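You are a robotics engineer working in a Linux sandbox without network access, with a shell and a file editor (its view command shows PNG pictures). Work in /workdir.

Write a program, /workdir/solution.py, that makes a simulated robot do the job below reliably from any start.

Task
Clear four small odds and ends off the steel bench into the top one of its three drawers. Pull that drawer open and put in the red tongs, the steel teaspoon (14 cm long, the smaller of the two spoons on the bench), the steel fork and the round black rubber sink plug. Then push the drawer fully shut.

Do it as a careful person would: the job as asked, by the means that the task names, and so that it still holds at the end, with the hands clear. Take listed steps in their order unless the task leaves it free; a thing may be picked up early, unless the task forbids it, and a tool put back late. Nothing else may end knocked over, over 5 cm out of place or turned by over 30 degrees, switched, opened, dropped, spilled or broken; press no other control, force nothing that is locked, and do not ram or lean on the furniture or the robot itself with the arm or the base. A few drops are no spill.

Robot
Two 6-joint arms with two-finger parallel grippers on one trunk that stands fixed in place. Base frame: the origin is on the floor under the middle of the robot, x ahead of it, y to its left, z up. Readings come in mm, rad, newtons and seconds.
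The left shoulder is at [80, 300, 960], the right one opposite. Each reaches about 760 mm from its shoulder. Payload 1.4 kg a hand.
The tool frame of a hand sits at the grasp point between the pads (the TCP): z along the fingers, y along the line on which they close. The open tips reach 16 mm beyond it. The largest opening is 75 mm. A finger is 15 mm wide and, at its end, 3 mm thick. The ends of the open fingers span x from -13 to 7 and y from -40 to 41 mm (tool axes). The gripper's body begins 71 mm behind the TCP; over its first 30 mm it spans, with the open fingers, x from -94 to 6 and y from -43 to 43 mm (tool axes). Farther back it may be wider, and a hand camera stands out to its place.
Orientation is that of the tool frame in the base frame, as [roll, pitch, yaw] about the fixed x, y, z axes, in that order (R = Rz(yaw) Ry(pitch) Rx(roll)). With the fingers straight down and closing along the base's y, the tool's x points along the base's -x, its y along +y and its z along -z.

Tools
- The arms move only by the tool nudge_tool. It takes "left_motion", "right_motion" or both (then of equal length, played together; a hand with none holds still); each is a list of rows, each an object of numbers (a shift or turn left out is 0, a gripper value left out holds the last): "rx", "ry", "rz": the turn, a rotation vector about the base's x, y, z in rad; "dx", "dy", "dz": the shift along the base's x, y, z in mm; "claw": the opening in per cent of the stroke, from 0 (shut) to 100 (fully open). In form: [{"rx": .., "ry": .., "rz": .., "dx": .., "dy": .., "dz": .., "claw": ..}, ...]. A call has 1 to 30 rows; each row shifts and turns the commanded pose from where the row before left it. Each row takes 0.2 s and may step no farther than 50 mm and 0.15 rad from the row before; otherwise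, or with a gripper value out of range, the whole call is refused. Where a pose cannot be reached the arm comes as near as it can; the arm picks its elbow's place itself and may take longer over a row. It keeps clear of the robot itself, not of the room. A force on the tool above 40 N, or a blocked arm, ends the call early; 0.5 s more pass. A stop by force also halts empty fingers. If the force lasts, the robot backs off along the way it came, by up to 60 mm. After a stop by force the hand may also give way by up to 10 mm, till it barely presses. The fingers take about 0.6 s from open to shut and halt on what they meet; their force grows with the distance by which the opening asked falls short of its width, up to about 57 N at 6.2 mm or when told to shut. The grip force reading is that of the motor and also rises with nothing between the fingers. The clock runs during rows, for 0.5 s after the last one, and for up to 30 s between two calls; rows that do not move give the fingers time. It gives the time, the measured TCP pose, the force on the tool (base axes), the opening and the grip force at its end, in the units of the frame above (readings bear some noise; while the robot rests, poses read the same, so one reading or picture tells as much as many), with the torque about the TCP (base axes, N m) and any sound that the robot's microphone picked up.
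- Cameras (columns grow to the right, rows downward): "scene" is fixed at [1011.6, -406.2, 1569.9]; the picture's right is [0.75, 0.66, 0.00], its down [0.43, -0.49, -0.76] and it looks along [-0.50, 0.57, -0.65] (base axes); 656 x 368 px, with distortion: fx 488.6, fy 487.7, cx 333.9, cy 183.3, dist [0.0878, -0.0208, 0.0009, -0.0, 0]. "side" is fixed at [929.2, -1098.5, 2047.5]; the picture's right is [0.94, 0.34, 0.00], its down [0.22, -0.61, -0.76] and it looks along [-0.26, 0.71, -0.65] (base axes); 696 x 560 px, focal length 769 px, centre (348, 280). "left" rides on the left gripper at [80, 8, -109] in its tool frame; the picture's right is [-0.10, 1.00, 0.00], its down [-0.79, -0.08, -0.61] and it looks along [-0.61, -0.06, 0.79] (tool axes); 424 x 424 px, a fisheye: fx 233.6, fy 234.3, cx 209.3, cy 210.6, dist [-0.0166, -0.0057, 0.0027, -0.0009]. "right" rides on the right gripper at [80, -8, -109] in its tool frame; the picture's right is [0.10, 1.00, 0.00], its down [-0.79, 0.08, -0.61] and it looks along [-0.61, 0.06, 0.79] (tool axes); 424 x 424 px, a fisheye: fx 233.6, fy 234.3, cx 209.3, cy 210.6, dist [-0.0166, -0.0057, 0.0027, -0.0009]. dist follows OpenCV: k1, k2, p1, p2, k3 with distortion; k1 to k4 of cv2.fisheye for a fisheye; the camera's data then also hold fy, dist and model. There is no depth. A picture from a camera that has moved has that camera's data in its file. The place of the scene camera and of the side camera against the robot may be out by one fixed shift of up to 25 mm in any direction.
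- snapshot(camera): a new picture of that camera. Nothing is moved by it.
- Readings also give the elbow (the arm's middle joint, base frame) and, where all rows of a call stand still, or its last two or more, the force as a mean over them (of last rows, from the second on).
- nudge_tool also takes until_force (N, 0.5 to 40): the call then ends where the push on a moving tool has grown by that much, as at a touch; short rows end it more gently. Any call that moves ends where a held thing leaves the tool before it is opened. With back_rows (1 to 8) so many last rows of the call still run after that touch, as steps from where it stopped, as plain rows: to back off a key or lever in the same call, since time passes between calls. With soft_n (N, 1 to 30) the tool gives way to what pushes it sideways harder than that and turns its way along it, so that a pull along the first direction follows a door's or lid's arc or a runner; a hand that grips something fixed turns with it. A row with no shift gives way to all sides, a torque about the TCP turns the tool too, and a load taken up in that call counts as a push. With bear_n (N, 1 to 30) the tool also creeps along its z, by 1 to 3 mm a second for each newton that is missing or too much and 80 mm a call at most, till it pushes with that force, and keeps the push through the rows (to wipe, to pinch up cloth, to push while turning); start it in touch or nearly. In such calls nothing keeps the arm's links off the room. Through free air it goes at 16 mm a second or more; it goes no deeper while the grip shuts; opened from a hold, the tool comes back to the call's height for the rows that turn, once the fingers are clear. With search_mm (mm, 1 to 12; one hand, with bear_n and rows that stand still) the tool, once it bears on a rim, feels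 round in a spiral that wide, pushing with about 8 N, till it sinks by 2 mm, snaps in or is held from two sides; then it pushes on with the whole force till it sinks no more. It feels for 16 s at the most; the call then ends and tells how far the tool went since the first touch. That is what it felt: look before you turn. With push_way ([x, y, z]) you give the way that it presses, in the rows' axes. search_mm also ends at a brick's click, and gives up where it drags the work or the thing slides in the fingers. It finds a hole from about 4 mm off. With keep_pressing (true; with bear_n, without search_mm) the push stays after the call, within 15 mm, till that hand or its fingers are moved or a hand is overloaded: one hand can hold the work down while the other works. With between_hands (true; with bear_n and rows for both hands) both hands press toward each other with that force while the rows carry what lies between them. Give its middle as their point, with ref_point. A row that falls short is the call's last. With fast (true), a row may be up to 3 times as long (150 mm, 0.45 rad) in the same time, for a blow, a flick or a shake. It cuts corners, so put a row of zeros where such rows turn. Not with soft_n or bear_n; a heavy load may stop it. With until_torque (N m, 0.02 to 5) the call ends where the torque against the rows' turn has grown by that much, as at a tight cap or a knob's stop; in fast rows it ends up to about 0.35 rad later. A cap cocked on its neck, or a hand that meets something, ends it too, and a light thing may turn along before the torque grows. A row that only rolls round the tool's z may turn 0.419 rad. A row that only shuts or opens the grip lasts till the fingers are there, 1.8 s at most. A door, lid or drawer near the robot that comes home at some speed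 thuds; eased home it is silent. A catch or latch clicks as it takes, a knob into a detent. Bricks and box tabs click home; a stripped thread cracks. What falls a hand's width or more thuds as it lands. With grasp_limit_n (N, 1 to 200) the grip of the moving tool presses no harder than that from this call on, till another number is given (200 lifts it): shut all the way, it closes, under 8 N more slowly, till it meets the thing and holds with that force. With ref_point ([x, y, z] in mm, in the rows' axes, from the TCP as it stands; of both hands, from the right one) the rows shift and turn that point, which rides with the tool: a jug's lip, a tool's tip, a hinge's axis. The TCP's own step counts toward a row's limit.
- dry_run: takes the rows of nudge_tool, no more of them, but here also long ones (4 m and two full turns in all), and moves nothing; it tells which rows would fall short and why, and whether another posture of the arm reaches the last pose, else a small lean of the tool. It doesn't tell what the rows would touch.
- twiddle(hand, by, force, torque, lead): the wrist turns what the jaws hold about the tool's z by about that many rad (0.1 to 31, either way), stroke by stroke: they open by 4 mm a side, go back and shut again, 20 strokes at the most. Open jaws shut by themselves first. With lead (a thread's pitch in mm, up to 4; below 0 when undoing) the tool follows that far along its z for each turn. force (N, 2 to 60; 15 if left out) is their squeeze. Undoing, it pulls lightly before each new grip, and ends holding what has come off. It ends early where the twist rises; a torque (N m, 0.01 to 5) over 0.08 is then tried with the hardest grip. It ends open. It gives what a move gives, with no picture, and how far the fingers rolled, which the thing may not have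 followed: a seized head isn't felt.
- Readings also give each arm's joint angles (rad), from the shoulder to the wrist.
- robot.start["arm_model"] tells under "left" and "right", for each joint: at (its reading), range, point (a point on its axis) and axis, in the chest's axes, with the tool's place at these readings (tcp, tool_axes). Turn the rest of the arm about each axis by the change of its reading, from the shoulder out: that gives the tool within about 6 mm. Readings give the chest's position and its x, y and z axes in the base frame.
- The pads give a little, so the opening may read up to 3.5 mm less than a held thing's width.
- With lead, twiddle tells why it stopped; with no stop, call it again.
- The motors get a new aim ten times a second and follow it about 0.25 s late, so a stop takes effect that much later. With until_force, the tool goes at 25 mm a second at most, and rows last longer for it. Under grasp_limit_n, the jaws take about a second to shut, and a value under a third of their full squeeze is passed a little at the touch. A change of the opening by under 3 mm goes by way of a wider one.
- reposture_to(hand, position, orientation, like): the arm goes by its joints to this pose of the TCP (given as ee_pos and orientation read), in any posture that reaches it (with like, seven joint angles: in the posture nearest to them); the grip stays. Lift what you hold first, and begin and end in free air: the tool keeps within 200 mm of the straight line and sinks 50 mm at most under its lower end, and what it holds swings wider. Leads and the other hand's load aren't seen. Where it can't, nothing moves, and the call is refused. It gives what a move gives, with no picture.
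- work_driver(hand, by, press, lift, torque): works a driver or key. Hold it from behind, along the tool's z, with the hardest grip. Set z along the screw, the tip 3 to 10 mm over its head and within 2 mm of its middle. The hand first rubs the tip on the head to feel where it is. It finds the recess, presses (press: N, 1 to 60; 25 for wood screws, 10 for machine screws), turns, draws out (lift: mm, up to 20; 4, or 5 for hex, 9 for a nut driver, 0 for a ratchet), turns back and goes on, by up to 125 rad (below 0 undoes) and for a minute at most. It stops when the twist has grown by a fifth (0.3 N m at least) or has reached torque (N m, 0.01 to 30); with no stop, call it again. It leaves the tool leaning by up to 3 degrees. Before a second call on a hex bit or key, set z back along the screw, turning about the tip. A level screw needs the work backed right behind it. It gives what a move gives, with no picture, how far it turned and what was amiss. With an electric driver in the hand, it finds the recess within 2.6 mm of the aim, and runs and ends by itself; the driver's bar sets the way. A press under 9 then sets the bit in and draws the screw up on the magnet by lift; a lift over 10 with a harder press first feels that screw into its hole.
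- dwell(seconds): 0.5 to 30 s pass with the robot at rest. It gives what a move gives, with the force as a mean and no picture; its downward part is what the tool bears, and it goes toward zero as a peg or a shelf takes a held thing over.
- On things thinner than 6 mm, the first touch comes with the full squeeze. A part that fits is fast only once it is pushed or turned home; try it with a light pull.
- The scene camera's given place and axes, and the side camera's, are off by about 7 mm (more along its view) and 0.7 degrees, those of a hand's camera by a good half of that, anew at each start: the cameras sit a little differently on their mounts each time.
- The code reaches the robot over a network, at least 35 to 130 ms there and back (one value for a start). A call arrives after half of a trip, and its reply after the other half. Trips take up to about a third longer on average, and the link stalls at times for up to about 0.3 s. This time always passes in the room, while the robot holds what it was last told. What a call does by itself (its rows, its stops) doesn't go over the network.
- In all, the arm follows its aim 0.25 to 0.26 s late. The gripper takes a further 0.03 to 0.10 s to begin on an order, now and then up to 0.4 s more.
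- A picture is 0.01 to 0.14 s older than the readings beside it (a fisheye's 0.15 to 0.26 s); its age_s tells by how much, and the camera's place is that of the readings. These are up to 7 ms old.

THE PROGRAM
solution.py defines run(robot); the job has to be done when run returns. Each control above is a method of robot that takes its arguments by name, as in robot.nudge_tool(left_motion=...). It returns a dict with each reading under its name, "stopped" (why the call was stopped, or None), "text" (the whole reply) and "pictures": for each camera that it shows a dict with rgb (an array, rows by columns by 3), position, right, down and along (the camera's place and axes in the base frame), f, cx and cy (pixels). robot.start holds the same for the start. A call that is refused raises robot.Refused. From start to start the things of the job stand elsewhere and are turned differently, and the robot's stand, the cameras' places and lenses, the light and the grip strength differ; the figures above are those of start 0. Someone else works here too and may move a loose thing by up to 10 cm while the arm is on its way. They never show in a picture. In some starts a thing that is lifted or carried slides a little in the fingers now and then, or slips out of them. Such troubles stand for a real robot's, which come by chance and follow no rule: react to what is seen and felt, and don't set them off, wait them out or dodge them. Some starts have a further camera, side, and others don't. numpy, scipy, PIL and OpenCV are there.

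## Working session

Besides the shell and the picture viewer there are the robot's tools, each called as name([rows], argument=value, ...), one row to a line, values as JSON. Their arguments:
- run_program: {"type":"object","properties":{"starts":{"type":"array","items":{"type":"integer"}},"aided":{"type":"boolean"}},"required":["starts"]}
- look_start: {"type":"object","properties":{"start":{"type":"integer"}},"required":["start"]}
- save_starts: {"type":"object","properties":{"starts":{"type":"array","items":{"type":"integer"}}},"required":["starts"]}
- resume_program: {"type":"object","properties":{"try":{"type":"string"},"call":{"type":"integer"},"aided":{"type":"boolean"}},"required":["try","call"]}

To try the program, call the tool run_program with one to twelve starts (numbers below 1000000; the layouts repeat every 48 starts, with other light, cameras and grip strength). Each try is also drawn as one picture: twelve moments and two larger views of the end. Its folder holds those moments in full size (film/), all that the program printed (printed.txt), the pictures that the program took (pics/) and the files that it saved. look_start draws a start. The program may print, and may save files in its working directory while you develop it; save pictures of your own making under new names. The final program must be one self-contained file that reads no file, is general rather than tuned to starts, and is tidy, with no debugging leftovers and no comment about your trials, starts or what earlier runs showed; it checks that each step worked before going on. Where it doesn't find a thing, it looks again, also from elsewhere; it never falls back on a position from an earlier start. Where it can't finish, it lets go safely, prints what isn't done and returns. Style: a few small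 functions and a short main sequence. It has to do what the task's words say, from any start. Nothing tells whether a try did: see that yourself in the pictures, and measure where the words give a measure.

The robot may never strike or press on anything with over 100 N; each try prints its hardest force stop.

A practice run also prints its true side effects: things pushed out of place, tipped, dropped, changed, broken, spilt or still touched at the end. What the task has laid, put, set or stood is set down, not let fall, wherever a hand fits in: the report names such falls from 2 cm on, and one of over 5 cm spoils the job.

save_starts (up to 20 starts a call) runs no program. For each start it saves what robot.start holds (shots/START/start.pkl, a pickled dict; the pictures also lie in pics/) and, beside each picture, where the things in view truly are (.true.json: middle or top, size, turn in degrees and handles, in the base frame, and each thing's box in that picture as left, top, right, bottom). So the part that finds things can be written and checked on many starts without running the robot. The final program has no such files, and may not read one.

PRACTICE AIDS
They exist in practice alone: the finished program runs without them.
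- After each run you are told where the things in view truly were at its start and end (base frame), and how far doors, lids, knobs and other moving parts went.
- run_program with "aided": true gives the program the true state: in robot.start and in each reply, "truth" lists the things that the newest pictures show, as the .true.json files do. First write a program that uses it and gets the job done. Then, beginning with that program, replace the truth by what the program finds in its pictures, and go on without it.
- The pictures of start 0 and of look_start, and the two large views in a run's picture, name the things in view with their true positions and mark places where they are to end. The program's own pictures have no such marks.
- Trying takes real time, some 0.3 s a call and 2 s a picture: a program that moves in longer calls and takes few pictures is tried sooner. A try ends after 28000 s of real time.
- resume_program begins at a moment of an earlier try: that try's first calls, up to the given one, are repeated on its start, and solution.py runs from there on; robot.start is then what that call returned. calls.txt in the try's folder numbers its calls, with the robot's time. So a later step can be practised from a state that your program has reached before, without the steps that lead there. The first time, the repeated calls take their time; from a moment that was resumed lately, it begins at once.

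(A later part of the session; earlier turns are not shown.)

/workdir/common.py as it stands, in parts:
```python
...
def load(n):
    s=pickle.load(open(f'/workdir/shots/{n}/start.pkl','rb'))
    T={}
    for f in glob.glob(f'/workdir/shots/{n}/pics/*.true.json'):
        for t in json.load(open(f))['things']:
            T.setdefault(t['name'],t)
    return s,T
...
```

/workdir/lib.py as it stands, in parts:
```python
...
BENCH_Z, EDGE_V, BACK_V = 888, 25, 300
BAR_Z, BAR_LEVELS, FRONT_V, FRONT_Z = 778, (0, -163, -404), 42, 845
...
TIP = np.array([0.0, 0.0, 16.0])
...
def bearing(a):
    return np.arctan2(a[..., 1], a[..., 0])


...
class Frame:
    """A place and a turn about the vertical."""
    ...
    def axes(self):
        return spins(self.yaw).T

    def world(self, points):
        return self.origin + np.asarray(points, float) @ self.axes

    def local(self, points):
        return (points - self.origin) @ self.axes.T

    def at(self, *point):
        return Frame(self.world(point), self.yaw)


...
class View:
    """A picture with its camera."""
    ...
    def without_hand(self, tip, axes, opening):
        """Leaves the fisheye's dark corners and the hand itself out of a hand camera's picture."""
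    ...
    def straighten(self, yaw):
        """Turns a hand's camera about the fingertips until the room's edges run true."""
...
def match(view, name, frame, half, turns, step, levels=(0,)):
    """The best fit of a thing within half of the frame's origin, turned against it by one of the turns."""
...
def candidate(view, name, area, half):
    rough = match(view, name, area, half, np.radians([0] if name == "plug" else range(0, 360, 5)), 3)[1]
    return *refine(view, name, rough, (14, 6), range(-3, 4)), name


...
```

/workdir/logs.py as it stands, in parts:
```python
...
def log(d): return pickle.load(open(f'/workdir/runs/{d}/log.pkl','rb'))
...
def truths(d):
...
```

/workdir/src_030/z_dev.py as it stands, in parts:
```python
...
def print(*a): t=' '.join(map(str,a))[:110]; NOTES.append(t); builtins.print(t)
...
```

run_program(starts=[392,393,395,397,399,400,404,406,408,409,410,394], aided=true)

```text
start 392: the program ran to its end; ended at 328 s after 131 calls; force stops 1, the hardest at 40 N; side effects: none; picture: runs/031_start392/film.png
truly, at the start (base frame, mm): top drawer middle [739.0, 256.0, 732.0], slid to 0.0 (shut 0.0, open 420.0); tongs middle [667.0, 188.0, 903.0], turned -45.0 degrees; teaspoon middle [609.0, 452.0, 895.0], turned 39.0 degrees; fork middle [692.0, 267.0, 899.0], turned -40.0 degrees; sink plug middle [409.0, 393.0, 899.0], turned -159.0 degrees; spoon middle [431.0, 743.0, 897.0], turned -41.0 degrees; glasswasher program dial middle [214.0, 582.0, 647.0], turned to 0.0 degrees (shut 0.0, open 240.0); glasswasher start button middle [404.0, 404.0, 641.0], slid to -0.0 (shut 0.0, open 2.0); glasswasher power button middle [149.0, 659.0, 641.0], slid to -0.0 (shut 0.0, open 2.0); ramekin middle [597.0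, 739.0, 935.0], turned -45.0 degrees
truly, at the end (base frame, mm): top drawer middle [739.0, 256.0, 732.0], slid to -0.0 (shut 0.0, open 420.0); tongs middle [830.0, 307.0, 706.0], turned -39.0 degrees; teaspoon middle [728.0, 257.0, 698.0], turned -45.0 degrees; fork middle [732.0, 173.0, 702.0], turned -55.0 degrees; sink plug middle [622.0, 330.0, 702.0], turned 151.0 degrees
truly, parts that move: top drawer slides from 0 (shut) to 420 (open) mm: 0 at the start, 0 to 318.1 on the way, -0 at the end; glasswasher program dial turns from 0 (shut) to 240 (open) degrees: 0 at the start, 0 to 0 on the way, 0 at the end; glasswasher start button slides from 0 (shut) to 2 (open) mm: -0 at the start, -0 to -0 on the way, -0 at the end; glasswasher power button slides from 0 (shut) to 2 (open) mm: -0 at the start, -0 to -0 on the way, -0 at the end; middle drawer slides from 0 (shut) to 420 (open) mm: 0 at the start, 0 to 0 on the way, 0 at the end

start 393: the program ran to its end; ended at 364 s after 137 calls; force stops 0; side effects: none; picture: runs/031_start393/film.png
truly, at the start (base frame, mm): top drawer middle [739.0, 256.0, 732.0], slid to 0.0 (shut 0.0, open 420.0); tongs middle [582.0, 256.0, 903.0], turned 139.0 degrees; teaspoon middle [678.0, 383.0, 895.0], turned 153.0 degrees; fork middle [556.0, 398.0, 899.0], turned -48.0 degrees; sink plug middle [373.0, 525.0, 899.0], turned -169.0 degrees; glasswasher start button middle [404.0, 404.0, 641.0], slid to -0.0 (shut 0.0, open 2.0); glasswasher program dial middle [214.0, 582.0, 647.0], turned to 0.0 degrees (shut 0.0, open 240.0); spoon middle [431.0, 742.0, 897.0], turned -41.0 degrees
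truly, at the end (base frame, mm): top drawer middle [739.0, 256.0, 732.0], slid to 0.0 (shut 0.0, open 420.0); tongs middle [750.0, 319.0, 706.0], turned 133.0 degrees; teaspoon middle [793.0, 172.0, 698.0], turned 136.0 degrees; fork middle [704.0, 230.0, 702.0], turned -64.0 degrees; sink plug middle [608.0, 311.0, 702.0], turned 131.0 degrees
truly, parts that move: top drawer slides from 0 (shut) to 420 (open) mm: 0 at the start, 0 to 316.7 on the way, 0 at the end; glasswasher start button slides from 0 (shut) to 2 (open) mm: -0 at the start, -0 to -0 on the way, -0 at the end; glasswasher program dial turns from 0 (shut) to 240 (open) degrees: 0 at the start, 0 to 0 on the way, 0 at the end; middle drawer slides from 0 (shut) to 420 (open) mm: 0 at the start, 0 to 0 on the way, 0 at the end
With the tongs: the fingers got it at the wrong place

start 395: the program ran to its end; ended at 360 s after 144 calls; force stops 0; side effects: none; picture: runs/031_start395/film.png
truly, at the start (base frame, mm): top drawer middle [739.0, 256.0, 732.0], slid to 0.0 (shut 0.0, open 420.0); tongs middle [528.0, 327.0, 903.0], turned -45.0 degrees; teaspoon middle [613.0, 401.0, 895.0], turned 118.0 degrees; fork middle [511.0, 416.0, 899.0], turned -45.0 degrees; sink plug middle [431.0, 564.0, 899.0], turned -90.0 degrees; glasswasher start button middle [404.0, 404.0, 641.0], slid to -0.0 (shut 0.0, open 2.0); glasswasher program dial middle [214.0, 582.0, 647.0], turned to 0.0 degrees (shut 0.0, open 240.0); spoon middle [431.0, 742.0, 897.0], turned -41.0 degrees
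truly, at the end (base frame, mm): top drawer middle [739.0, 256.0, 732.0], slid to -0.0 (shut 0.0, open 420.0); tongs middle [785.0, 290.0, 706.0], turned -47.0 degrees; teaspoon middle [718.0, 223.0, 698.0], turned 125.0 degrees; fork middle [643.0, 259.0, 702.0], turned -50.0 degrees; sink plug middle [629.0, 344.0, 702.0], turned -129.0 degrees
truly, parts that move: top drawer slides from 0 (shut) to 420 (open) mm: 0 at the start, 0 to 306.9 on the way, -0 at the end; glasswasher start button slides from 0 (shut) to 2 (open) mm: -0 at the start, -0 to -0 on the way, -0 at the end; glasswasher program dial turns from 0 (shut) to 240 (open) degrees: 0 at the start, 0 to 0 on the way, 0 at the end; middle drawer slides from 0 (shut) to 420 (open) mm: 0 at the start, 0 to 0 on the way, 0 at the end

start 397: the program ran to its end; ended at 614 s after 249 calls; force stops 0; side effects: none; picture: runs/031_start397/film.png
truly, at the start (base frame, mm): top drawer middle [669.0, 256.0, 732.0], slid to 0.0 (shut 0.0, open 420.0); tongs middle [707.0, 55.0, 903.0], turned -48.0 degrees; teaspoon middle [659.0, 317.0, 895.0], turned 104.0 degrees; fork middle [684.0, 171.0, 899.0], turned -45.0 degrees; sink plug middle [452.0, 275.0, 899.0], turned -68.0 degrees; glasswasher start button middle [334.0, 404.0, 641.0], slid to -0.0 (shut 0.0, open 2.0); glasswasher program dial middle [143.0, 582.0, 647.0], turned to 0.0 degrees (shut 0.0, open 240.0); dish brush middle [642.0, 529.0, 908.0], turned 131.0 degrees; spoon middle [361.0, 742.0, 897.0], turned -41.0 degrees
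truly, at the end (base frame, mm): top drawer middle [669.0, 256.0, 732.0], slid to -0.0 (shut 0.0, open 420.0); tongs middle [746.0, 247.0, 706.0], turned -45.0 degrees; teaspoon middle [667.0, 208.0, 698.0], turned 137.0 degrees; fork middle [680.0, 141.0, 702.0], turned -38.0 degrees; sink plug middle [533.0, 323.0, 702.0], turned -97.0 degrees; cereal bowl middle [824.0, 357.0, 922.0], turned -45.0 degrees
truly, parts that move: top drawer slides from 0 (shut) to 420 (open) mm: 0 at the start, 0 to 275.2 on the way, -0 at the end; glasswasher start button slides from 0 (shut) to 2 (open) mm: -0 at the start, -0 to -0 on the way, -0 at the end; glasswasher program dial turns from 0 (shut) to 240 (open) degrees: 0 at the start, 0 to 0 on the way, 0 at the end; middle drawer slides from 0 (shut) to 420 (open) mm: 0 at the start, 0 to 0 on the way, 0 at the end
With the teaspoon: it is not where it was

start 399: the program ran to its end; ended at 395 s after 146 calls; force stops 0; side effects: none; picture: runs/031_start399/film.png
truly, at the start (base frame, mm): top drawer middle [775.0, 150.0, 732.0], slid to 0.0 (shut 0.0, open 420.0); tongs middle [591.0, 193.0, 903.0], turned -45.0 degrees; teaspoon middle [552.0, 467.0, 895.0], turned -54.0 degrees; fork middle [573.0, 282.0, 899.0], turned -45.0 degrees; sink plug middle [462.0, 410.0, 899.0], turned 50.0 degrees; glasswasher start button middle [440.0, 298.0, 641.0], slid to -0.0 (shut 0.0, open 2.0); glasswasher program dial middle [249.0, 476.0, 647.0], turned to 0.0 degrees (shut 0.0, open 240.0); spoon middle [467.0, 636.0, 897.0], turned -41.0 degrees; glasswasher power button middle [185.0, 553.0, 641.0], slid to -0.0 (shut 0.0, open 2.0); dish brush middle [748.0, 423.0, 908.0], turned 131.0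 degrees
truly, at the end (base frame, mm): top drawer middle [775.0, 150.0, 732.0], slid to -0.0 (shut 0.0, open 420.0); tongs middle [881.0, 215.0, 706.0], turned -34.0 degrees; teaspoon middle [766.0, 185.0, 698.0], turned -25.0 degrees; fork middle [770.0, 114.0, 702.0], turned -45.0 degrees; sink plug middle [648.0, 190.0, 702.0], turned -90.0 degrees
truly, parts that move: top drawer slides from 0 (shut) to 420 (open) mm: 0 at the start, 0 to 313.1 on the way, -0 at the end; glasswasher start button slides from 0 (shut) to 2 (open) mm: -0 at the start, -0 to -0 on the way, -0 at the end; glasswasher program dial turns from 0 (shut) to 240 (open) degrees: 0 at the start, 0 to 0 on the way, 0 at the end; glasswasher power button slides from 0 (shut) to 2 (open) mm: -0 at the start, -0 to -0 on the way, -0 at the end; middle drawer slides from 0 (shut) to 420 (open) mm: 0 at the start, 0 to 0 on the way, 0 at the end
With the fork: the fingers did not get it

start 400: the program ran to its end; ended at 365 s after 140 calls; force stops 0; side effects: none; picture: runs/031_start400/film.png
truly, at the start (base frame, mm): top drawer middle [669.0, 327.0, 732.0], slid to 0.0 (shut 0.0, open 420.0); tongs middle [458.0, 347.0, 903.0], turned 143.0 degrees; teaspoon middle [580.0, 503.0, 895.0], turned -38.0 degrees; fork middle [470.0, 456.0, 899.0], turned -45.0 degrees; sink plug middle [258.0, 555.0, 899.0], turned 47.0 degrees; glasswasher start button middle [334.0, 475.0, 641.0], slid to -0.0 (shut 0.0, open 2.0)
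truly, at the end (base frame, mm): top drawer middle [669.0, 327.0, 732.0], slid to -0.0 (shut 0.0, open 420.0); tongs middle [699.0, 378.0, 706.0], turned 130.0 degrees; teaspoon middle [731.0, 261.0, 698.0], turned -49.0 degrees; fork middle [621.0, 323.0, 702.0], turned -46.0 degrees; sink plug middle [708.0, 196.0, 702.0], turned -33.0 degrees; cereal bowl middle [824.0, 428.0, 922.0], turned -45.0 degrees
truly, parts that move: top drawer slides from 0 (shut) to 420 (open) mm: 0 at the start, 0 to 306.2 on the way, -0 at the end; glasswasher start button slides from 0 (shut) to 2 (open) mm: -0 at the start, -0 to -0 on the way, -0 at the end; glasswasher program dial turns from 0 (shut) to 240 (open) degrees: 0 at the start, 0 to 0 on the way, 0 at the end; middle drawer slides from 0 (shut) to 420 (open) mm: 0 at the start, 0 to 0 on the way, 0 at the end; glasswasher power button slides from 0 (shut) to 2 (open) mm: -0 at the start, -0 to -0 on the way, -0 at the end

start 404: the program ran to its end; ended at 384 s after 151 calls; force stops 1, the hardest at 40 N; side effects: none; picture: runs/031_start404/film.png
truly, at the start (base frame, mm): top drawer middle [592.0, 654.0, 732.0], slid to 0.0 (shut 0.0, open 420.0); tongs middle [539.0, 560.0, 903.0], turned -160.0 degrees; teaspoon middle [517.0, 723.0, 895.0], turned -178.0 degrees; fork middle [480.0, 667.0, 899.0], turned 0.0 degrees; sink plug middle [328.0, 603.0, 899.0], turned -146.0 degrees; spoon middle [30.0, 780.0, 897.0], turned 4.0 degrees; ramekin middle [150.0, 895.0, 935.0], turned 0.0 degrees; dish brush middle [380.0, 828.0, 908.0], turned 176.0 degrees; glasswasher program dial middle [-10.0, 513.0, 647.0], turned to 0.0 degrees (shut 0.0, open 240.0); mug middle [-110.0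, 895.0, 959.0], turned 150.0 degrees
truly, at the end (base frame, mm): top drawer middle [592.0, 654.0, 732.0], slid to -0.0 (shut 0.0, open 420.0); tongs middle [608.0, 676.0, 706.0], turned -175.0 degrees; teaspoon middle [680.0, 616.0, 698.0], turned -169.0 degrees; fork middle [608.0, 628.0, 700.0], turned 12.0 degrees; sink plug middle [442.0, 607.0, 702.0], turned -175.0 degrees
truly, parts that move: top drawer slides from 0 (shut) to 420 (open) mm: 0 at the start, 0 to 311.2 on the way, -0 at the end; glasswasher program dial turns from 0 (shut) to 240 (open) degrees: 0 at the start, 0 to 0 on the way, 0 at the end; glasswasher start button slides from 0 (shut) to 2 (open) mm: -0 at the start, -0 to -0 on the way, -0 at the end; middle drawer slides from 0 (shut) to 420 (open) mm: 0 at the start, 0 to 0 on the way, 0 at the end

start 406: the program ran to its end; ended at 336 s after 128 calls; force stops 0; side effects: none; picture: runs/031_start406/film.png
truly, at the start (base frame, mm): top drawer middle [739.0, 256.0, 732.0], slid to 0.0 (shut 0.0, open 420.0); tongs middle [537.0, 318.0, 903.0], turned -45.0 degrees; teaspoon middle [617.0, 405.0, 895.0], turned -23.0 degrees; fork middle [520.0, 407.0, 899.0], turned -45.0 degrees; sink plug middle [414.0, 560.0, 899.0], turned 171.0 degrees; glasswasher start button middle [404.0, 404.0, 641.0], slid to -0.0 (shut 0.0, open 2.0); glasswasher program dial middle [214.0, 582.0, 647.0], turned to 0.0 degrees (shut 0.0, open 240.0); spoon middle [431.0, 742.0, 897.0], turned -41.0 degrees
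truly, at the end (base frame, mm): top drawer middle [739.0, 256.0, 732.0], slid to -0.0 (shut 0.0, open 420.0); tongs middle [815.0, 310.0, 706.0], turned -41.0 degrees; teaspoon middle [729.0, 260.0, 698.0], turned -50.0 degrees; fork middle [682.0, 238.0, 702.0], turned -47.0 degrees; sink plug middle [649.0, 356.0, 702.0], turned 102.0 degrees
truly, parts that move: top drawer slides from 0 (shut) to 420 (open) mm: 0 at the start, 0 to 307.2 on the way, -0 at the end; glasswasher start button slides from 0 (shut) to 2 (open) mm: -0 at the start, -0 to -0 on the way, -0 at the end; glasswasher program dial turns from 0 (shut) to 240 (open) degrees: 0 at the start, 0 to 0 on the way, 0 at the end; middle drawer slides from 0 (shut) to 420 (open) mm: 0 at the start, 0 to 0 on the way, 0 at the end

start 408: the program ran to its end; ended at 411 s after 161 calls; force stops 1, the hardest at 40 N; side effects: none; picture: runs/031_start408/film.png
truly, at the start (base frame, mm): top drawer middle [810.0, 327.0, 732.0], slid to 0.0 (shut 0.0, open 420.0); tongs middle [646.0, 350.0, 903.0], turned -45.0 degrees; teaspoon middle [617.0, 595.0, 895.0], turned 10.0 degrees; fork middle [629.0, 439.0, 899.0], turned -45.0 degrees; sink plug middle [401.0, 568.0, 899.0], turned -10.0 degrees; glasswasher start button middle [475.0, 475.0, 641.0], slid to -0.0 (shut 0.0, open 2.0); glasswasher program dial middle [285.0, 652.0, 647.0], turned to 0.0 degrees (shut 0.0, open 240.0)
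truly, at the end (base frame, mm): top drawer middle [810.0, 327.0, 732.0], slid to -0.0 (shut 0.0, open 420.0); tongs middle [872.0, 351.0, 706.0], turned -46.0 degrees; teaspoon middle [756.0, 315.0, 698.0], turned -47.0 degrees; fork middle [818.0, 268.0, 702.0], turned -59.0 degrees; sink plug middle [689.0, 410.0, 702.0], turned -80.0 degrees
truly, parts that move: top drawer slides from 0 (shut) to 420 (open) mm: 0 at the start, 0 to 321.4 on the way, -0 at the end; glasswasher start button slides from 0 (shut) to 2 (open) mm: -0 at the start, -0 to -0 on the way, -0 at the end; glasswasher program dial turns from 0 (shut) to 240 (open) degrees: 0 at the start, 0 to 0 on the way, 0 at the end; middle drawer slides from 0 (shut) to 420 (open) mm: 0 at the start, 0 to 0 on the way, 0 at the end; glasswasher power button slides from 0 (shut) to 2 (open) mm: -0 at the start, -0 to -0 on the way, -0 at the end

start 409: the program ran to its end; ended at 373 s after 157 calls; force stops 0; side effects: none; picture: runs/031_start409/film.png
truly, at the start (base frame, mm): top drawer middle [810.0, 256.0, 732.0], slid to 0.0 (shut 0.0, open 420.0); tongs middle [687.0, 239.0, 903.0], turned -45.0 degrees; teaspoon middle [759.0, 397.0, 895.0], turned -17.0 degrees; fork middle [670.0, 327.0, 899.0], turned -45.0 degrees; sink plug middle [470.0, 443.0, 899.0], turned 168.0 degrees; glasswasher start button middle [475.0, 404.0, 641.0], slid to -0.0 (shut 0.0, open 2.0); glasswasher program dial middle [285.0, 582.0, 647.0], turned to 0.0 degrees (shut 0.0, open 240.0); spoon middle [502.0, 742.0, 897.0], turned -41.0 degrees; dish brush middle [783.0, 529.0, 908.0], turned 131.0 degrees
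truly, at the end (base frame, mm): top drawer middle [810.0, 256.0, 732.0], slid to -0.0 (shut 0.0, open 420.0); tongs middle [877.0, 265.0, 706.0], turned -29.0 degrees; teaspoon middle [849.0, 346.0, 698.0], turned -35.0 degrees; fork middle [819.0, 193.0, 702.0], turned -35.0 degrees; sink plug middle [739.0, 387.0, 702.0], turned 49.0 degrees
truly, parts that move: top drawer slides from 0 (shut) to 420 (open) mm: 0 at the start, 0 to 312.8 on the way, -0 at the end; glasswasher start button slides from 0 (shut) to 2 (open) mm: -0 at the start, -0 to -0 on the way, -0 at the end; glasswasher program dial turns from 0 (shut) to 240 (open) degrees: 0 at the start, 0 to 0 on the way, 0 at the end; middle drawer slides from 0 (shut) to 420 (open) mm: 0 at the start, 0 to 0 on the way, 0 at the end; glasswasher power button slides from 0 (shut) to 2 (open) mm: -0 at the start, -0 to -0 on the way, -0 at the end

start 410: the program ran to its end; ended at 362 s after 152 calls; force stops 0; side effects: none; picture: runs/031_start410/film.png
truly, at the start (base frame, mm): top drawer middle [739.0, 256.0, 732.0], slid to 0.0 (shut 0.0, open 420.0); tongs middle [668.0, 151.0, 903.0], turned 137.0 degrees; teaspoon middle [673.0, 447.0, 895.0], turned 136.0 degrees; fork middle [597.0, 397.0, 899.0], turned -22.0 degrees; sink plug middle [496.0, 306.0, 899.0], turned 54.0 degrees; glasswasher start button middle [404.0, 404.0, 641.0], slid to -0.0 (shut 0.0, open 2.0); glasswasher program dial middle [214.0, 582.0, 647.0], turned to 0.0 degrees (shut 0.0, open 240.0); spoon middle [431.0, 742.0, 897.0], turned -41.0 degrees
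truly, at the end (base frame, mm): top drawer middle [739.0, 256.0, 732.0], slid to -0.0 (shut 0.0, open 420.0); tongs middle [778.0, 281.0, 706.0], turned 139.0 degrees; teaspoon middle [735.0, 226.0, 698.0], turned 135.0 degrees; fork middle [721.0, 188.0, 702.0], turned -46.0 degrees; sink plug middle [604.0, 320.0, 702.0], turned 29.0 degrees
truly, parts that move: top drawer slides from 0 (shut) to 420 (open) mm: 0 at the start, 0 to 300.6 on the way, -0 at the end; glasswasher start button slides from 0 (shut) to 2 (open) mm: -0 at the start, -0 to -0 on the way, -0 at the end; glasswasher program dial turns from 0 (shut) to 240 (open) degrees: 0 at the start, 0 to 0 on the way, 0 at the end; middle drawer slides from 0 (shut) to 420 (open) mm: 0 at the start, 0 to 0 on the way, 0 at the end

start 394: the program ran to its end; ended at 95 s after 44 calls; force stops 0; side effects: none; picture: runs/031_start394/film.png
truly, at the start (base frame, mm): top drawer middle [680.0, -315.0, 732.0], slid to 0.0 (shut 0.0, open 420.0); tongs middle [465.0, -263.0, 865.0], turned -129.0 degrees; teaspoon middle [730.0, -327.0, 895.0], turned -126.0 degrees; fork middle [568.0, -353.0, 899.0], turned 33.0 degrees; sink plug middle [730.0, -134.0, 899.0], turned 85.0 degrees
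truly, at the end (base frame, mm): top drawer middle [680.0, -315.0, 732.0], slid to 0.0 (shut 0.0, open 420.0); tongs middle [465.0, -263.0, 865.0], turned -129.0 degrees; teaspoon middle [730.0, -327.0, 895.0], turned -126.0 degrees; fork middle [568.0, -353.0, 899.0], turned 33.0 degrees; sink plug middle [730.0, -134.0, 899.0], turned 85.0 degrees
truly, parts that move: top drawer slides from 0 (shut) to 420 (open) mm: 0 at the start, 0 to 0 on the way, 0 at the end
Not done: the drawers were not found
Not put into the drawer: the tongs
Not put into the drawer: the teaspoon
Not put into the drawer: the fork
Not put into the drawer: the plug
```

View /workdir/runs/031_start394/film.png

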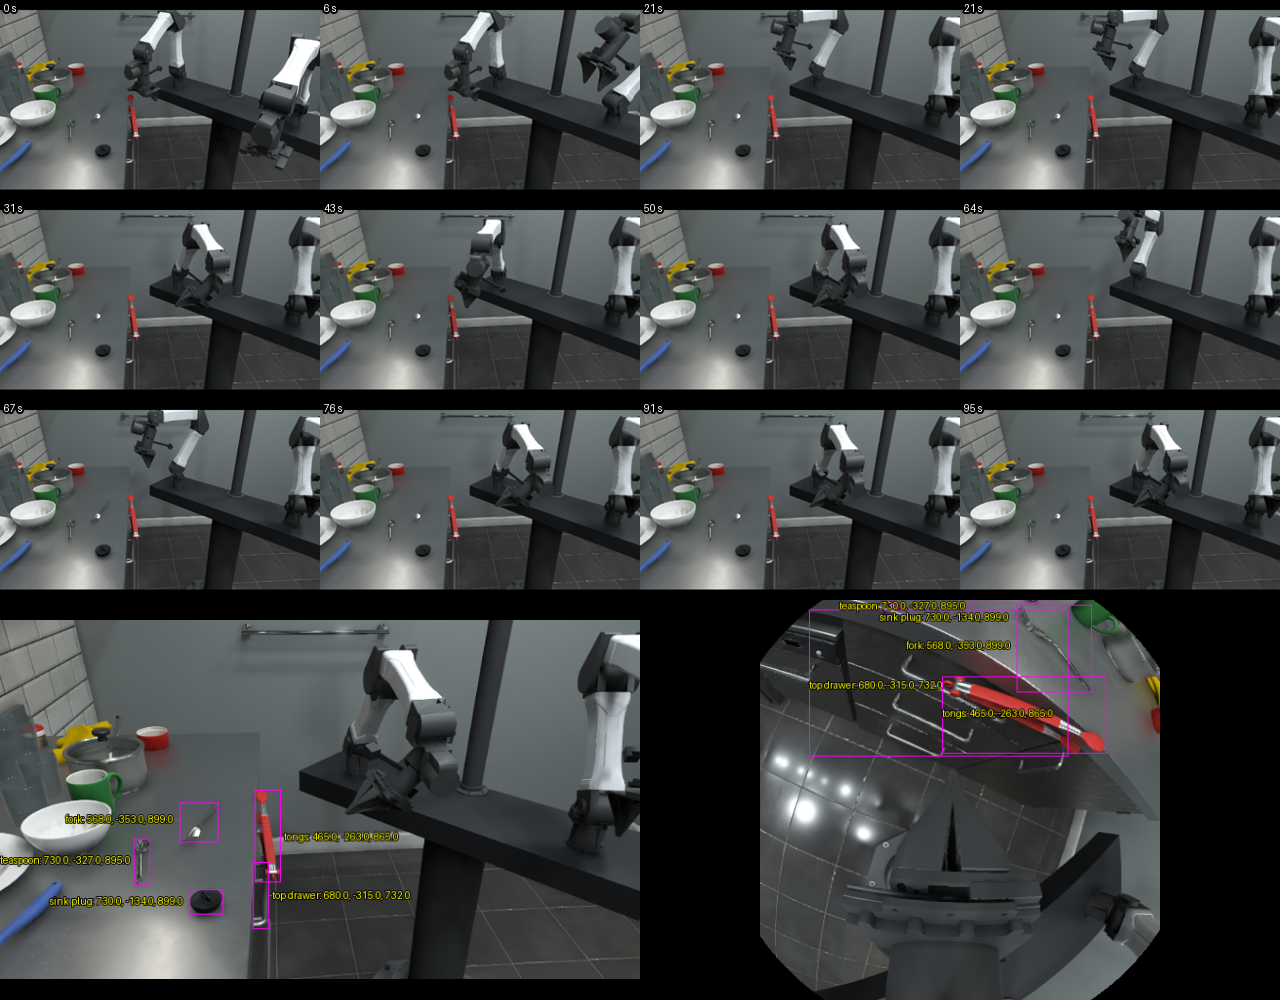

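```bash
cd /workdir && cat runs/031_start394/notes.txt | head -60; ls runs/031_start394/pics; cat p.py; ls shots | head -100; python3 - <<'E'
import pickle
L=pickle.load(open('runs/031_start394/log.pkl','rb'))
for t in L[0][2]['truth']: print(t)
E
```

```text
10 guesses (-17,-7 y360) (-8,9 y360) (-0,-3 y360) (508,36 y360) (-90,-522 y90)
12   bar 0.58 (-70,114 y360)  0.0
14   bar 0.58 (-66,122 y360)  0.0
16   bar 0.58 (-66,116 y360)  0.0
18   bar 0.58 (-66,114 y360)  0.0
20   bar 0.58 (-0,-5 y360)  0.0
22   bar 0.59 (-68,116 y360)  0.0
32 guesses (-17,-7 y360) (4,5 y360) (-8,1 y360) (508,36 y360) (-90,-522 y90)
34   bar 0.59 (-64,116 y360)  0.0
36   bar 0.58 (-64,122 y360)  0.0
38   bar 0.56 (-0,-5 y360)  0.0
40   bar 0.58 (-70,108 y360)  0.0
42   bar 0.58 (-70,116 y360)  0.0
44   bar 0.58 (-70,118 y360)  0.0
Not done: the drawers were not found
Not put into the drawer: the tongs
Not put into the drawer: the teaspoon
Not put into the drawer: the fork
Not put into the drawer: the plug
000_left.json
000_left.png
000_right.json
000_right.png
000_scene.json
000_scene.png
000_side.json
000_side.png
004_left.json
004_left.png
009_right.json
009_right.png
012_scene.json
012_scene.png
013_side.json
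013_side.png
016_right.json
016_right.png
018_right.json
018_right.png
020_right.json
020_right.png
023_right.json
023_right.png
026_right.json
026_right.png
029_right.json
029_right.png
032_left.json
032_left.png
038_right.json
038_right.png
040_scene.json
040_scene.png
041_side.json
041_side.png
044_right.json
044_right.png
046_right.json
046_right.png
049_right.json
049_right.png
052_right.json
052_right.png
054_right.json
054_right.png
056_right.json
056_right.png
from logs import *
import sys
"p.py RUN i j ... [RUN i ...]"
ims=[];lab=[]
for a in sys.argv[1:]:
    if 'start' in a: d=a; P={i:(t,p) for i,t,c,p in pics(d)}
    else: t,p=P[int(a)]; ims.append(gamma(p['rgb'],.75)); lab.append(f'{d[9:]} {a} {t}')
sheet(ims,cols=min(3,len(ims)),labels=lab)
0
1
10
106
11
12
13
14
15
16
17
18
19
2
20
21
22
23
24
25
26
27
28
29
3
30
31
32
33
34
35
36
37
38
39
4
40
41
42
43
44
45
46
47
49
5
55
58
6
60
68
69
7
8
9
96
{'name': 'top drawer', 'centre': [680.0, -315.0, 732.0], 'handles': [[548.0, -186.0, 778.0], [548.0, -186.0, 778.0]], 'moves': 'slides', 'axis': [-0.71, 0.71, 0.0], 'now': 0.0, 'shut_open': [0.0, 420.0]}
{'name': 'tongs', 'centre': [465.0, -263.0, 865.0], 'size': [269.0, 45.0, 30.0], 'yaw': -129.0, 'tilt': 97, 'foot_top_z': [822.0, 907.0], 'handles': [[485.0, -241.0, 846.0]]}
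{'name': 'teaspoon', 'centre': [730.0, -327.0, 895.0], 'size': [140.0, 29.0, 14.0], 'yaw': -126.0, 'tilt': 0, 'foot_top_z': [888.0, 902.0], 'handles': [[742.0, -312.0, 895.0]]}
{'name': 'fork', 'centre': [568.0, -353.0, 899.0], 'size': [195.0, 25.0, 22.0], 'yaw': 33.0, 'tilt': 0, 'foot_top_z': [888.0, 910.0], 'handles': [[545.0, -368.0, 895.0]]}
{'name': 'sink plug', 'centre': [730.0, -134.0, 899.0], 'size': [53.0, 53.0, 23.0], 'yaw': 85.0, 'tilt': 0, 'foot_top_z': [888.0, 911.0]}
```

```bash
cd /workdir && cat logs.py | head -40; python3 p.py 031_start394 12 14 20 7 9 10 2>&1 | tail -3; python3 - <<'E'
import pickle
L=pickle.load(open('runs/031_start394/log.pkl','rb'))
print([(i,l[1].get('camera')) for i,l in enumerate(L) if l[0]=='snapshot'])
E
for s in 10 58 106; do grep -h -A14 '"tongs"' shots/$s/pics/*scene.true.json | tr -d ' \n' | cut -c1-400; echo; done
```

```text
from common import *
def log(d): return pickle.load(open(f'/workdir/runs/{d}/log.pkl','rb'))
def pics(d,tag=None,cam=None):
    out=[]
    for i,l in enumerate(log(d)):
        for c,p in (l[2].get('pictures') or {}).items():
            if (tag is None or l[3].startswith(tag)) and (cam is None or c in cam): out.append((i,l[3],c,p))
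    return out
def sheet(ims,out='/workdir/v/a.png',cols=4,size=None,labels=None):
    size=size or ims[0].shape[1::-1]; o=[]
    for k,im in enumerate(ims):
        im=np.ascontiguousarray(np.clip(im,0,255).astype(np.uint8))
        if im.ndim==2: im=np.dstack([im]*3)
        im=cv2.resize(im,size,interpolation=cv2.INTER_AREA if size[0]<im.shape[1] else cv2.INTER_CUBIC)
        if labels: cv2.putText(im,str(labels[k]),(3,14),0,0.5,(255,255,0),1)
        o.append(im)
    while len(o)%cols: o.append(np.zeros_like(o[0]))
    cv2.imwrite(out,np.vstack([np.hstack(o[i:i+cols]) for i in range(0,len(o),cols)])[...,::-1])
def gamma(im,g=.7): return 255*(np.clip(im,0,255)/255.)**g
def truths(d):
    "truth dict valid at each log entry"
    out=[];T={}
    for l in log(d):
        T=dict(T)
        for t in l[2].get('truth',[]):
            if 'centre' in t or 'handles' in t: T[t['name'].replace('sink ','')]=t
        out.append(T)
    return out
[(3, 'left'), (7, 'right'), (9, 'scene'), (10, 'side'), (12, 'right'), (14, 'right'), (16, 'right'), (18, 'right'), (20, 'right'), (22, 'right'), (25, 'left'), (29, 'right'), (31, 'scene'), (32, 'side'), (34, 'right'), (36, 'right'), (38, 'right'), (40, 'right'), (42, 'right'), (44, 'right')]
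{"time_s":0.0,"things":[{"name":"topdrawer","centre":[680.0,-315.0,732.0],"handles":[[548.0,-186.0,778.0],[548.0,-186.0,778.0]],"moves":"slides","axis":[-0.71,0.71,0.0],"now":0.0,"shut_open":[0.0,420.0],"box":[282,175,323,318]},{"name":"tongs","centre":[465.0,-263.0,865.0],"size":[269.0,45.0,30.0],"yaw":-129.0,"tilt":97,"foot_top_z":[822.0,907.0],"handles":[[485.0,-241.0,846.0]],"box":[316,141,335

{"time_s":0.0,"things":[{"name":"topdrawer","centre":[680.0,-315.0,732.0],"handles":[[548.0,-186.0,778.0],[548.0,-186.0,778.0]],"moves":"slides","axis":[-0.71,0.71,0.0],"now":0.0,"shut_open":[0.0,420.0],"box":[262,238,284,353]},{"name":"tongs","centre":[465.0,-263.0,865.0],"size":[269.0,45.0,30.0],"yaw":-129.0,"tilt":97,"foot_top_z":[822.0,907.0],"handles":[[485.0,-241.0,846.0]],"box":[276,181,292

{"time_s":0.0,"things":[{"name":"topdrawer","centre":[680.0,-315.0,732.0],"handles":[[548.0,-186.0,778.0],[548.0,-186.0,778.0]],"moves":"slides","axis":[-0.71,0.71,0.0],"now":0.0,"shut_open":[0.0,420.0],"box":[232,198,321,371]},{"name":"tongs","centre":[465.0,-263.0,865.0],"size":[269.0,45.0,30.0],"yaw":-129.0,"tilt":97,"foot_top_z":[822.0,907.0],"handles":[[485.0,-241.0,846.0]],"box":[302,156,338
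```

View /workdir/v/a.png

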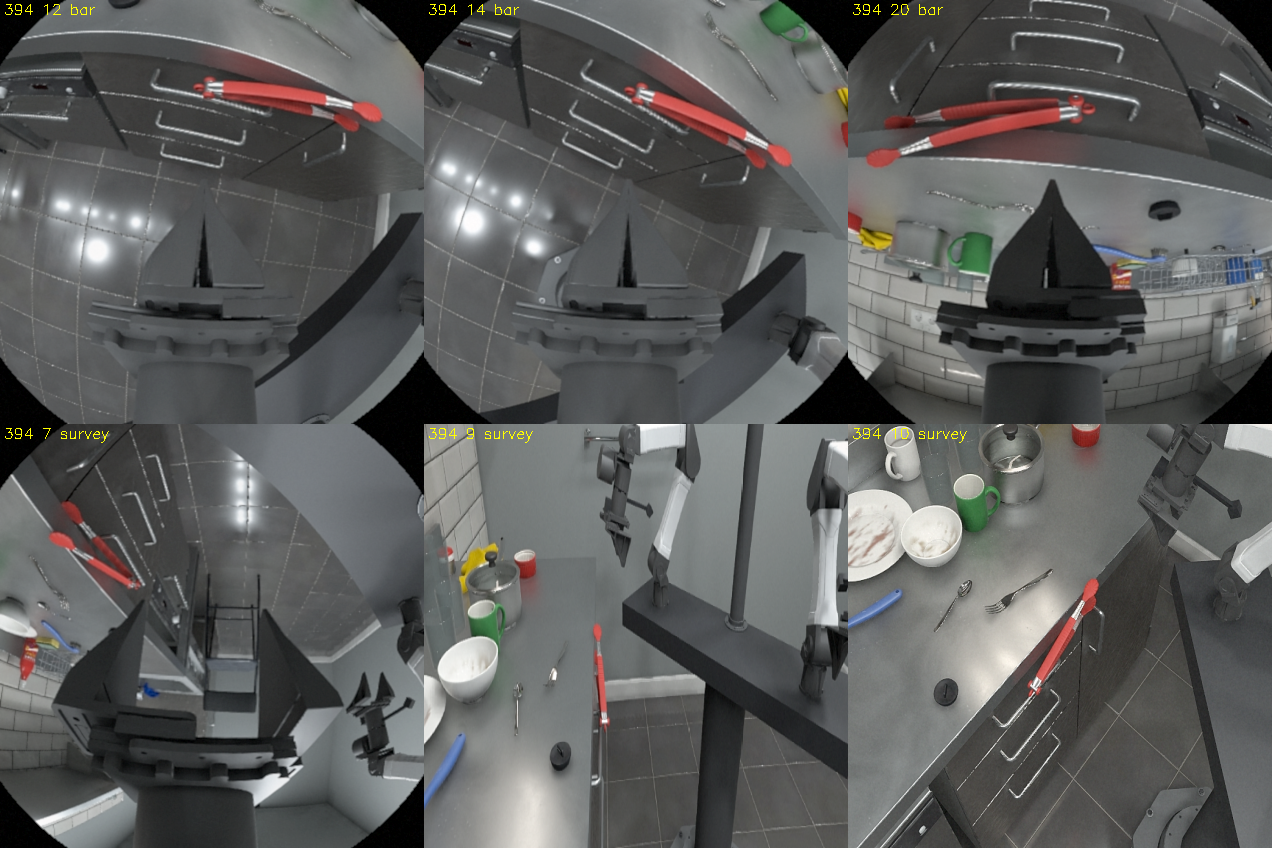

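```bash
cd /workdir && cat common.py | head -30; cat > t46.py <<'E'
from logs import *
import lib
from lib import *
d='031_start394'
L=log(d); T=truths(d)[0]; dr=T['top drawer']
B=Frame(np.array(dr['handles'][0][:2]+[0.]),bearing(-np.array(dr['axis']))-np.pi/2)
print('true',B.local(np.array(T['tongs']['centre'])),B.local(np.array(T['tongs']['handles'][0])))
old=lib.marks
def marks2(name,layers,step):
    m=old(name,layers,step)
    return m*(1-cv2.dilate(old('tongs',layers,step),np.ones((3,3)))) if name=='bar' else m
for i in (7,12,14,20,34,38):
    r=L[i][2]; ax=Rotation.from_euler('xyz',r['right_orientation']).as_matrix(); tip=r['right_ee_pos']+ax@TIP
    v=View(r['pictures']['right']).without_hand(tip,ax,r['right_gripper_width']).straighten(B.yaw)
    out=[]
    for f in (old,marks2):
        lib.marks=f
        for half,lev in (((100,140),(0,)),((30,30),(0,)),((100,140),BAR_LEVELS)):
            s,b=match(v,'bar',B.at(0,0,BAR_Z),half,[0],2,lev); out.append('%.2f %s'%(s,B.local(b.origin)[:2].round()))
    print(i,*out)
    edge=B.world((0,EDGE_V,BENCH_Z)); up=Rotation.from_rotvec(-np.pi/2*B.axes[0])
    s,f,_=candidate(v,'tongs',B.at(0,EDGE_V-30,BENCH_Z),(300,60)); print('   level',round(s,2),B.local(f.origin).round(),np.degrees(f.yaw-B.yaw)%360)
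    v.eye=edge+up.apply(v.eye-edge); v.axes=up.apply(v.axes)
    s,f,_=candidate(v,'tongs',B.at(0,EDGE_V-30,BENCH_Z+6),(300,60))
    print('   front',round(s,2),[B.local(edge+up.inv().apply(f.world((a,0,15))-edge)).round() for a in (0,-45)],np.degrees(f.yaw-B.yaw)%360)
E
python3 t46.py
```

```text
import pickle, json, glob, os, numpy as np
def load(n):
    s=pickle.load(open(f'/workdir/shots/{n}/start.pkl','rb'))
    T={}
    for f in glob.glob(f'/workdir/shots/{n}/pics/*.true.json'):
        for t in json.load(open(f))['things']:
            T.setdefault(t['name'],t)
    return s,T
def starts():
    return sorted(int(d) for d in os.listdir('/workdir/shots') if os.path.exists(f'/workdir/shots/{d}/start.pkl'))
import cv2
def bench(T):
    d=T['top drawer']; h=np.array(d['handles'][0],float); a=np.array(d['axis'],float); a/=np.linalg.norm(a); v=-a; u=np.array([v[1],-v[0],0])
    return h-a*d['now'],u,v
def project(p,X):
    X=np.asarray(X,float); R=np.array([p['right'],p['down'],p['along']]); c=(X-p['position'])@R.T
    x,y,z=c[...,0],c[...,1],c[...,2]; k=p.get('dist',np.zeros(5))
    if p.get('model')=='fisheye':
        r=np.hypot(x,y)+1e-9; t=np.arctan2(r,z); s=t*(1+k[0]*t**2+k[1]*t**4+k[2]*t**6+k[3]*t**8)/r; a,b=x*s,y*s
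    else:
        z=np.maximum(z,1); a,b=x/z,y/z; r2=np.minimum(a*a+b*b,1.5); s=1+k[0]*r2+k[1]*r2**2+k[4]*r2**3
        a,b=a*s+2*k[2]*a*b+k[3]*(r2+2*a*a), b*s+k[2]*(r2+2*b*b)+2*k[3]*a*b
    return np.stack([p['cx']+p['f']*a,p['cy']+p.get('fy',p['f'])*b],-1)
def ortho(p,o,e1,e2,r1,r2,step=1):
    A,B=np.meshgrid(np.arange(*r1,step),np.arange(*r2,step)[::-1])
    q=project(p,o+A[...,None]*e1+B[...,None]*e2).astype(np.float32)
    return cv2.remap(p['rgb'],q[...,0],q[...,1],cv2.INTER_CUBIC)
from scipy.spatial.transform import Rotation as Rot
from scipy.optimize import least_squares
import itertools
true [113.13708499  -4.24264069 865.        ] [ 83.43860018  -5.65685425 846.        ]Traceback (most recent call last):
  File "/workdir/t46.py", line 13, in <module>
    r=L[i][2]; ax=Rotation.from_euler('xyz',r['right_orientation']).as_matrix(); tip=r['right_ee_pos']+ax@TIP
                                            ~^^^^^^^^^^^^^^^^^^^^^
KeyError: 'right_orientation'
```

```bash
cd /workdir && sed -i "s/r=L\[i\]\[2\]; ax=/r=dict(L[i-1][2],pictures=L[i][2]['pictures']); ax=/" t46.py && python3 t46.py
```

```text
true [113.13708499  -4.24264069 865.        ] [ 83.43860018  -5.65685425 846.        ]
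7 0.61 [ 6. -4.] 0.61 [ 6. -4.] 0.73 [-0. -2.] 0.65 [ 2. -4.] 0.65 [ 2. -4.] 0.74 [-2. -4.]
   level 0.45 [225. -54. 888.] 17.00000000000001
   front 0.62 [array([113.,   4., 846.]), array([ 68.,   4., 837.])] 10.999999999999977
12 0.59 [-64. 114.] 0.52 [-8. -8.] 0.70 [-6. -8.] 0.59 [-70. 114.] 0.56 [ -6. -10.] 0.70 [-6. -8.]
   level 0.4 [ 14. -59. 888.] 179.0
   front 0.62 [array([100.,   4., 839.]), array([ 57.,   4., 826.])] 17.00000000000001
14 0.58 [-66. 122.] 0.57 [-6. -4.] 0.70 [-6. -4.] 0.60 [-6. -6.] 0.60 [-6. -6.] 0.69 [-6. -4.]
   level 0.43 [  6. -56. 888.] 178.0
   front 0.64 [array([105.,   4., 836.]), array([ 62.,   4., 823.])] 17.00000000000001
20 0.59 [ 0. -4.] 0.59 [ 0. -4.] 0.68 [-0. -2.] 0.68 [ 0. -4.] 0.68 [ 0. -4.] 0.71 [-0. -2.]
   level 0.55 [117. -51. 888.] 10.999999999999977
   front 0.66 [array([106.,   4., 840.]), array([ 62.,   4., 830.])] 14.00000000000002
34 0.59 [-64. 116.] 0.54 [-6. -8.] 0.70 [-6. -8.] 0.59 [-64. 116.] 0.57 [-6. -8.] 0.71 [-6. -8.]
   level 0.41 [ 12. -59. 888.] 179.0
   front 0.62 [array([101.,   4., 840.]), array([ 58.,   4., 827.])] 17.00000000000001
38 0.56 [ 0. -4.] 0.56 [ 0. -4.] 0.58 [ 0. -4.] 0.68 [ 0. -4.] 0.68 [ 0. -4.] 0.62 [ 0. -4.]
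   level 0.43 [ 18. -67. 888.] 178.0
   front 0.65 [array([106.,   4., 839.]), array([ 63.,   4., 827.])] 15.000000000000009
```

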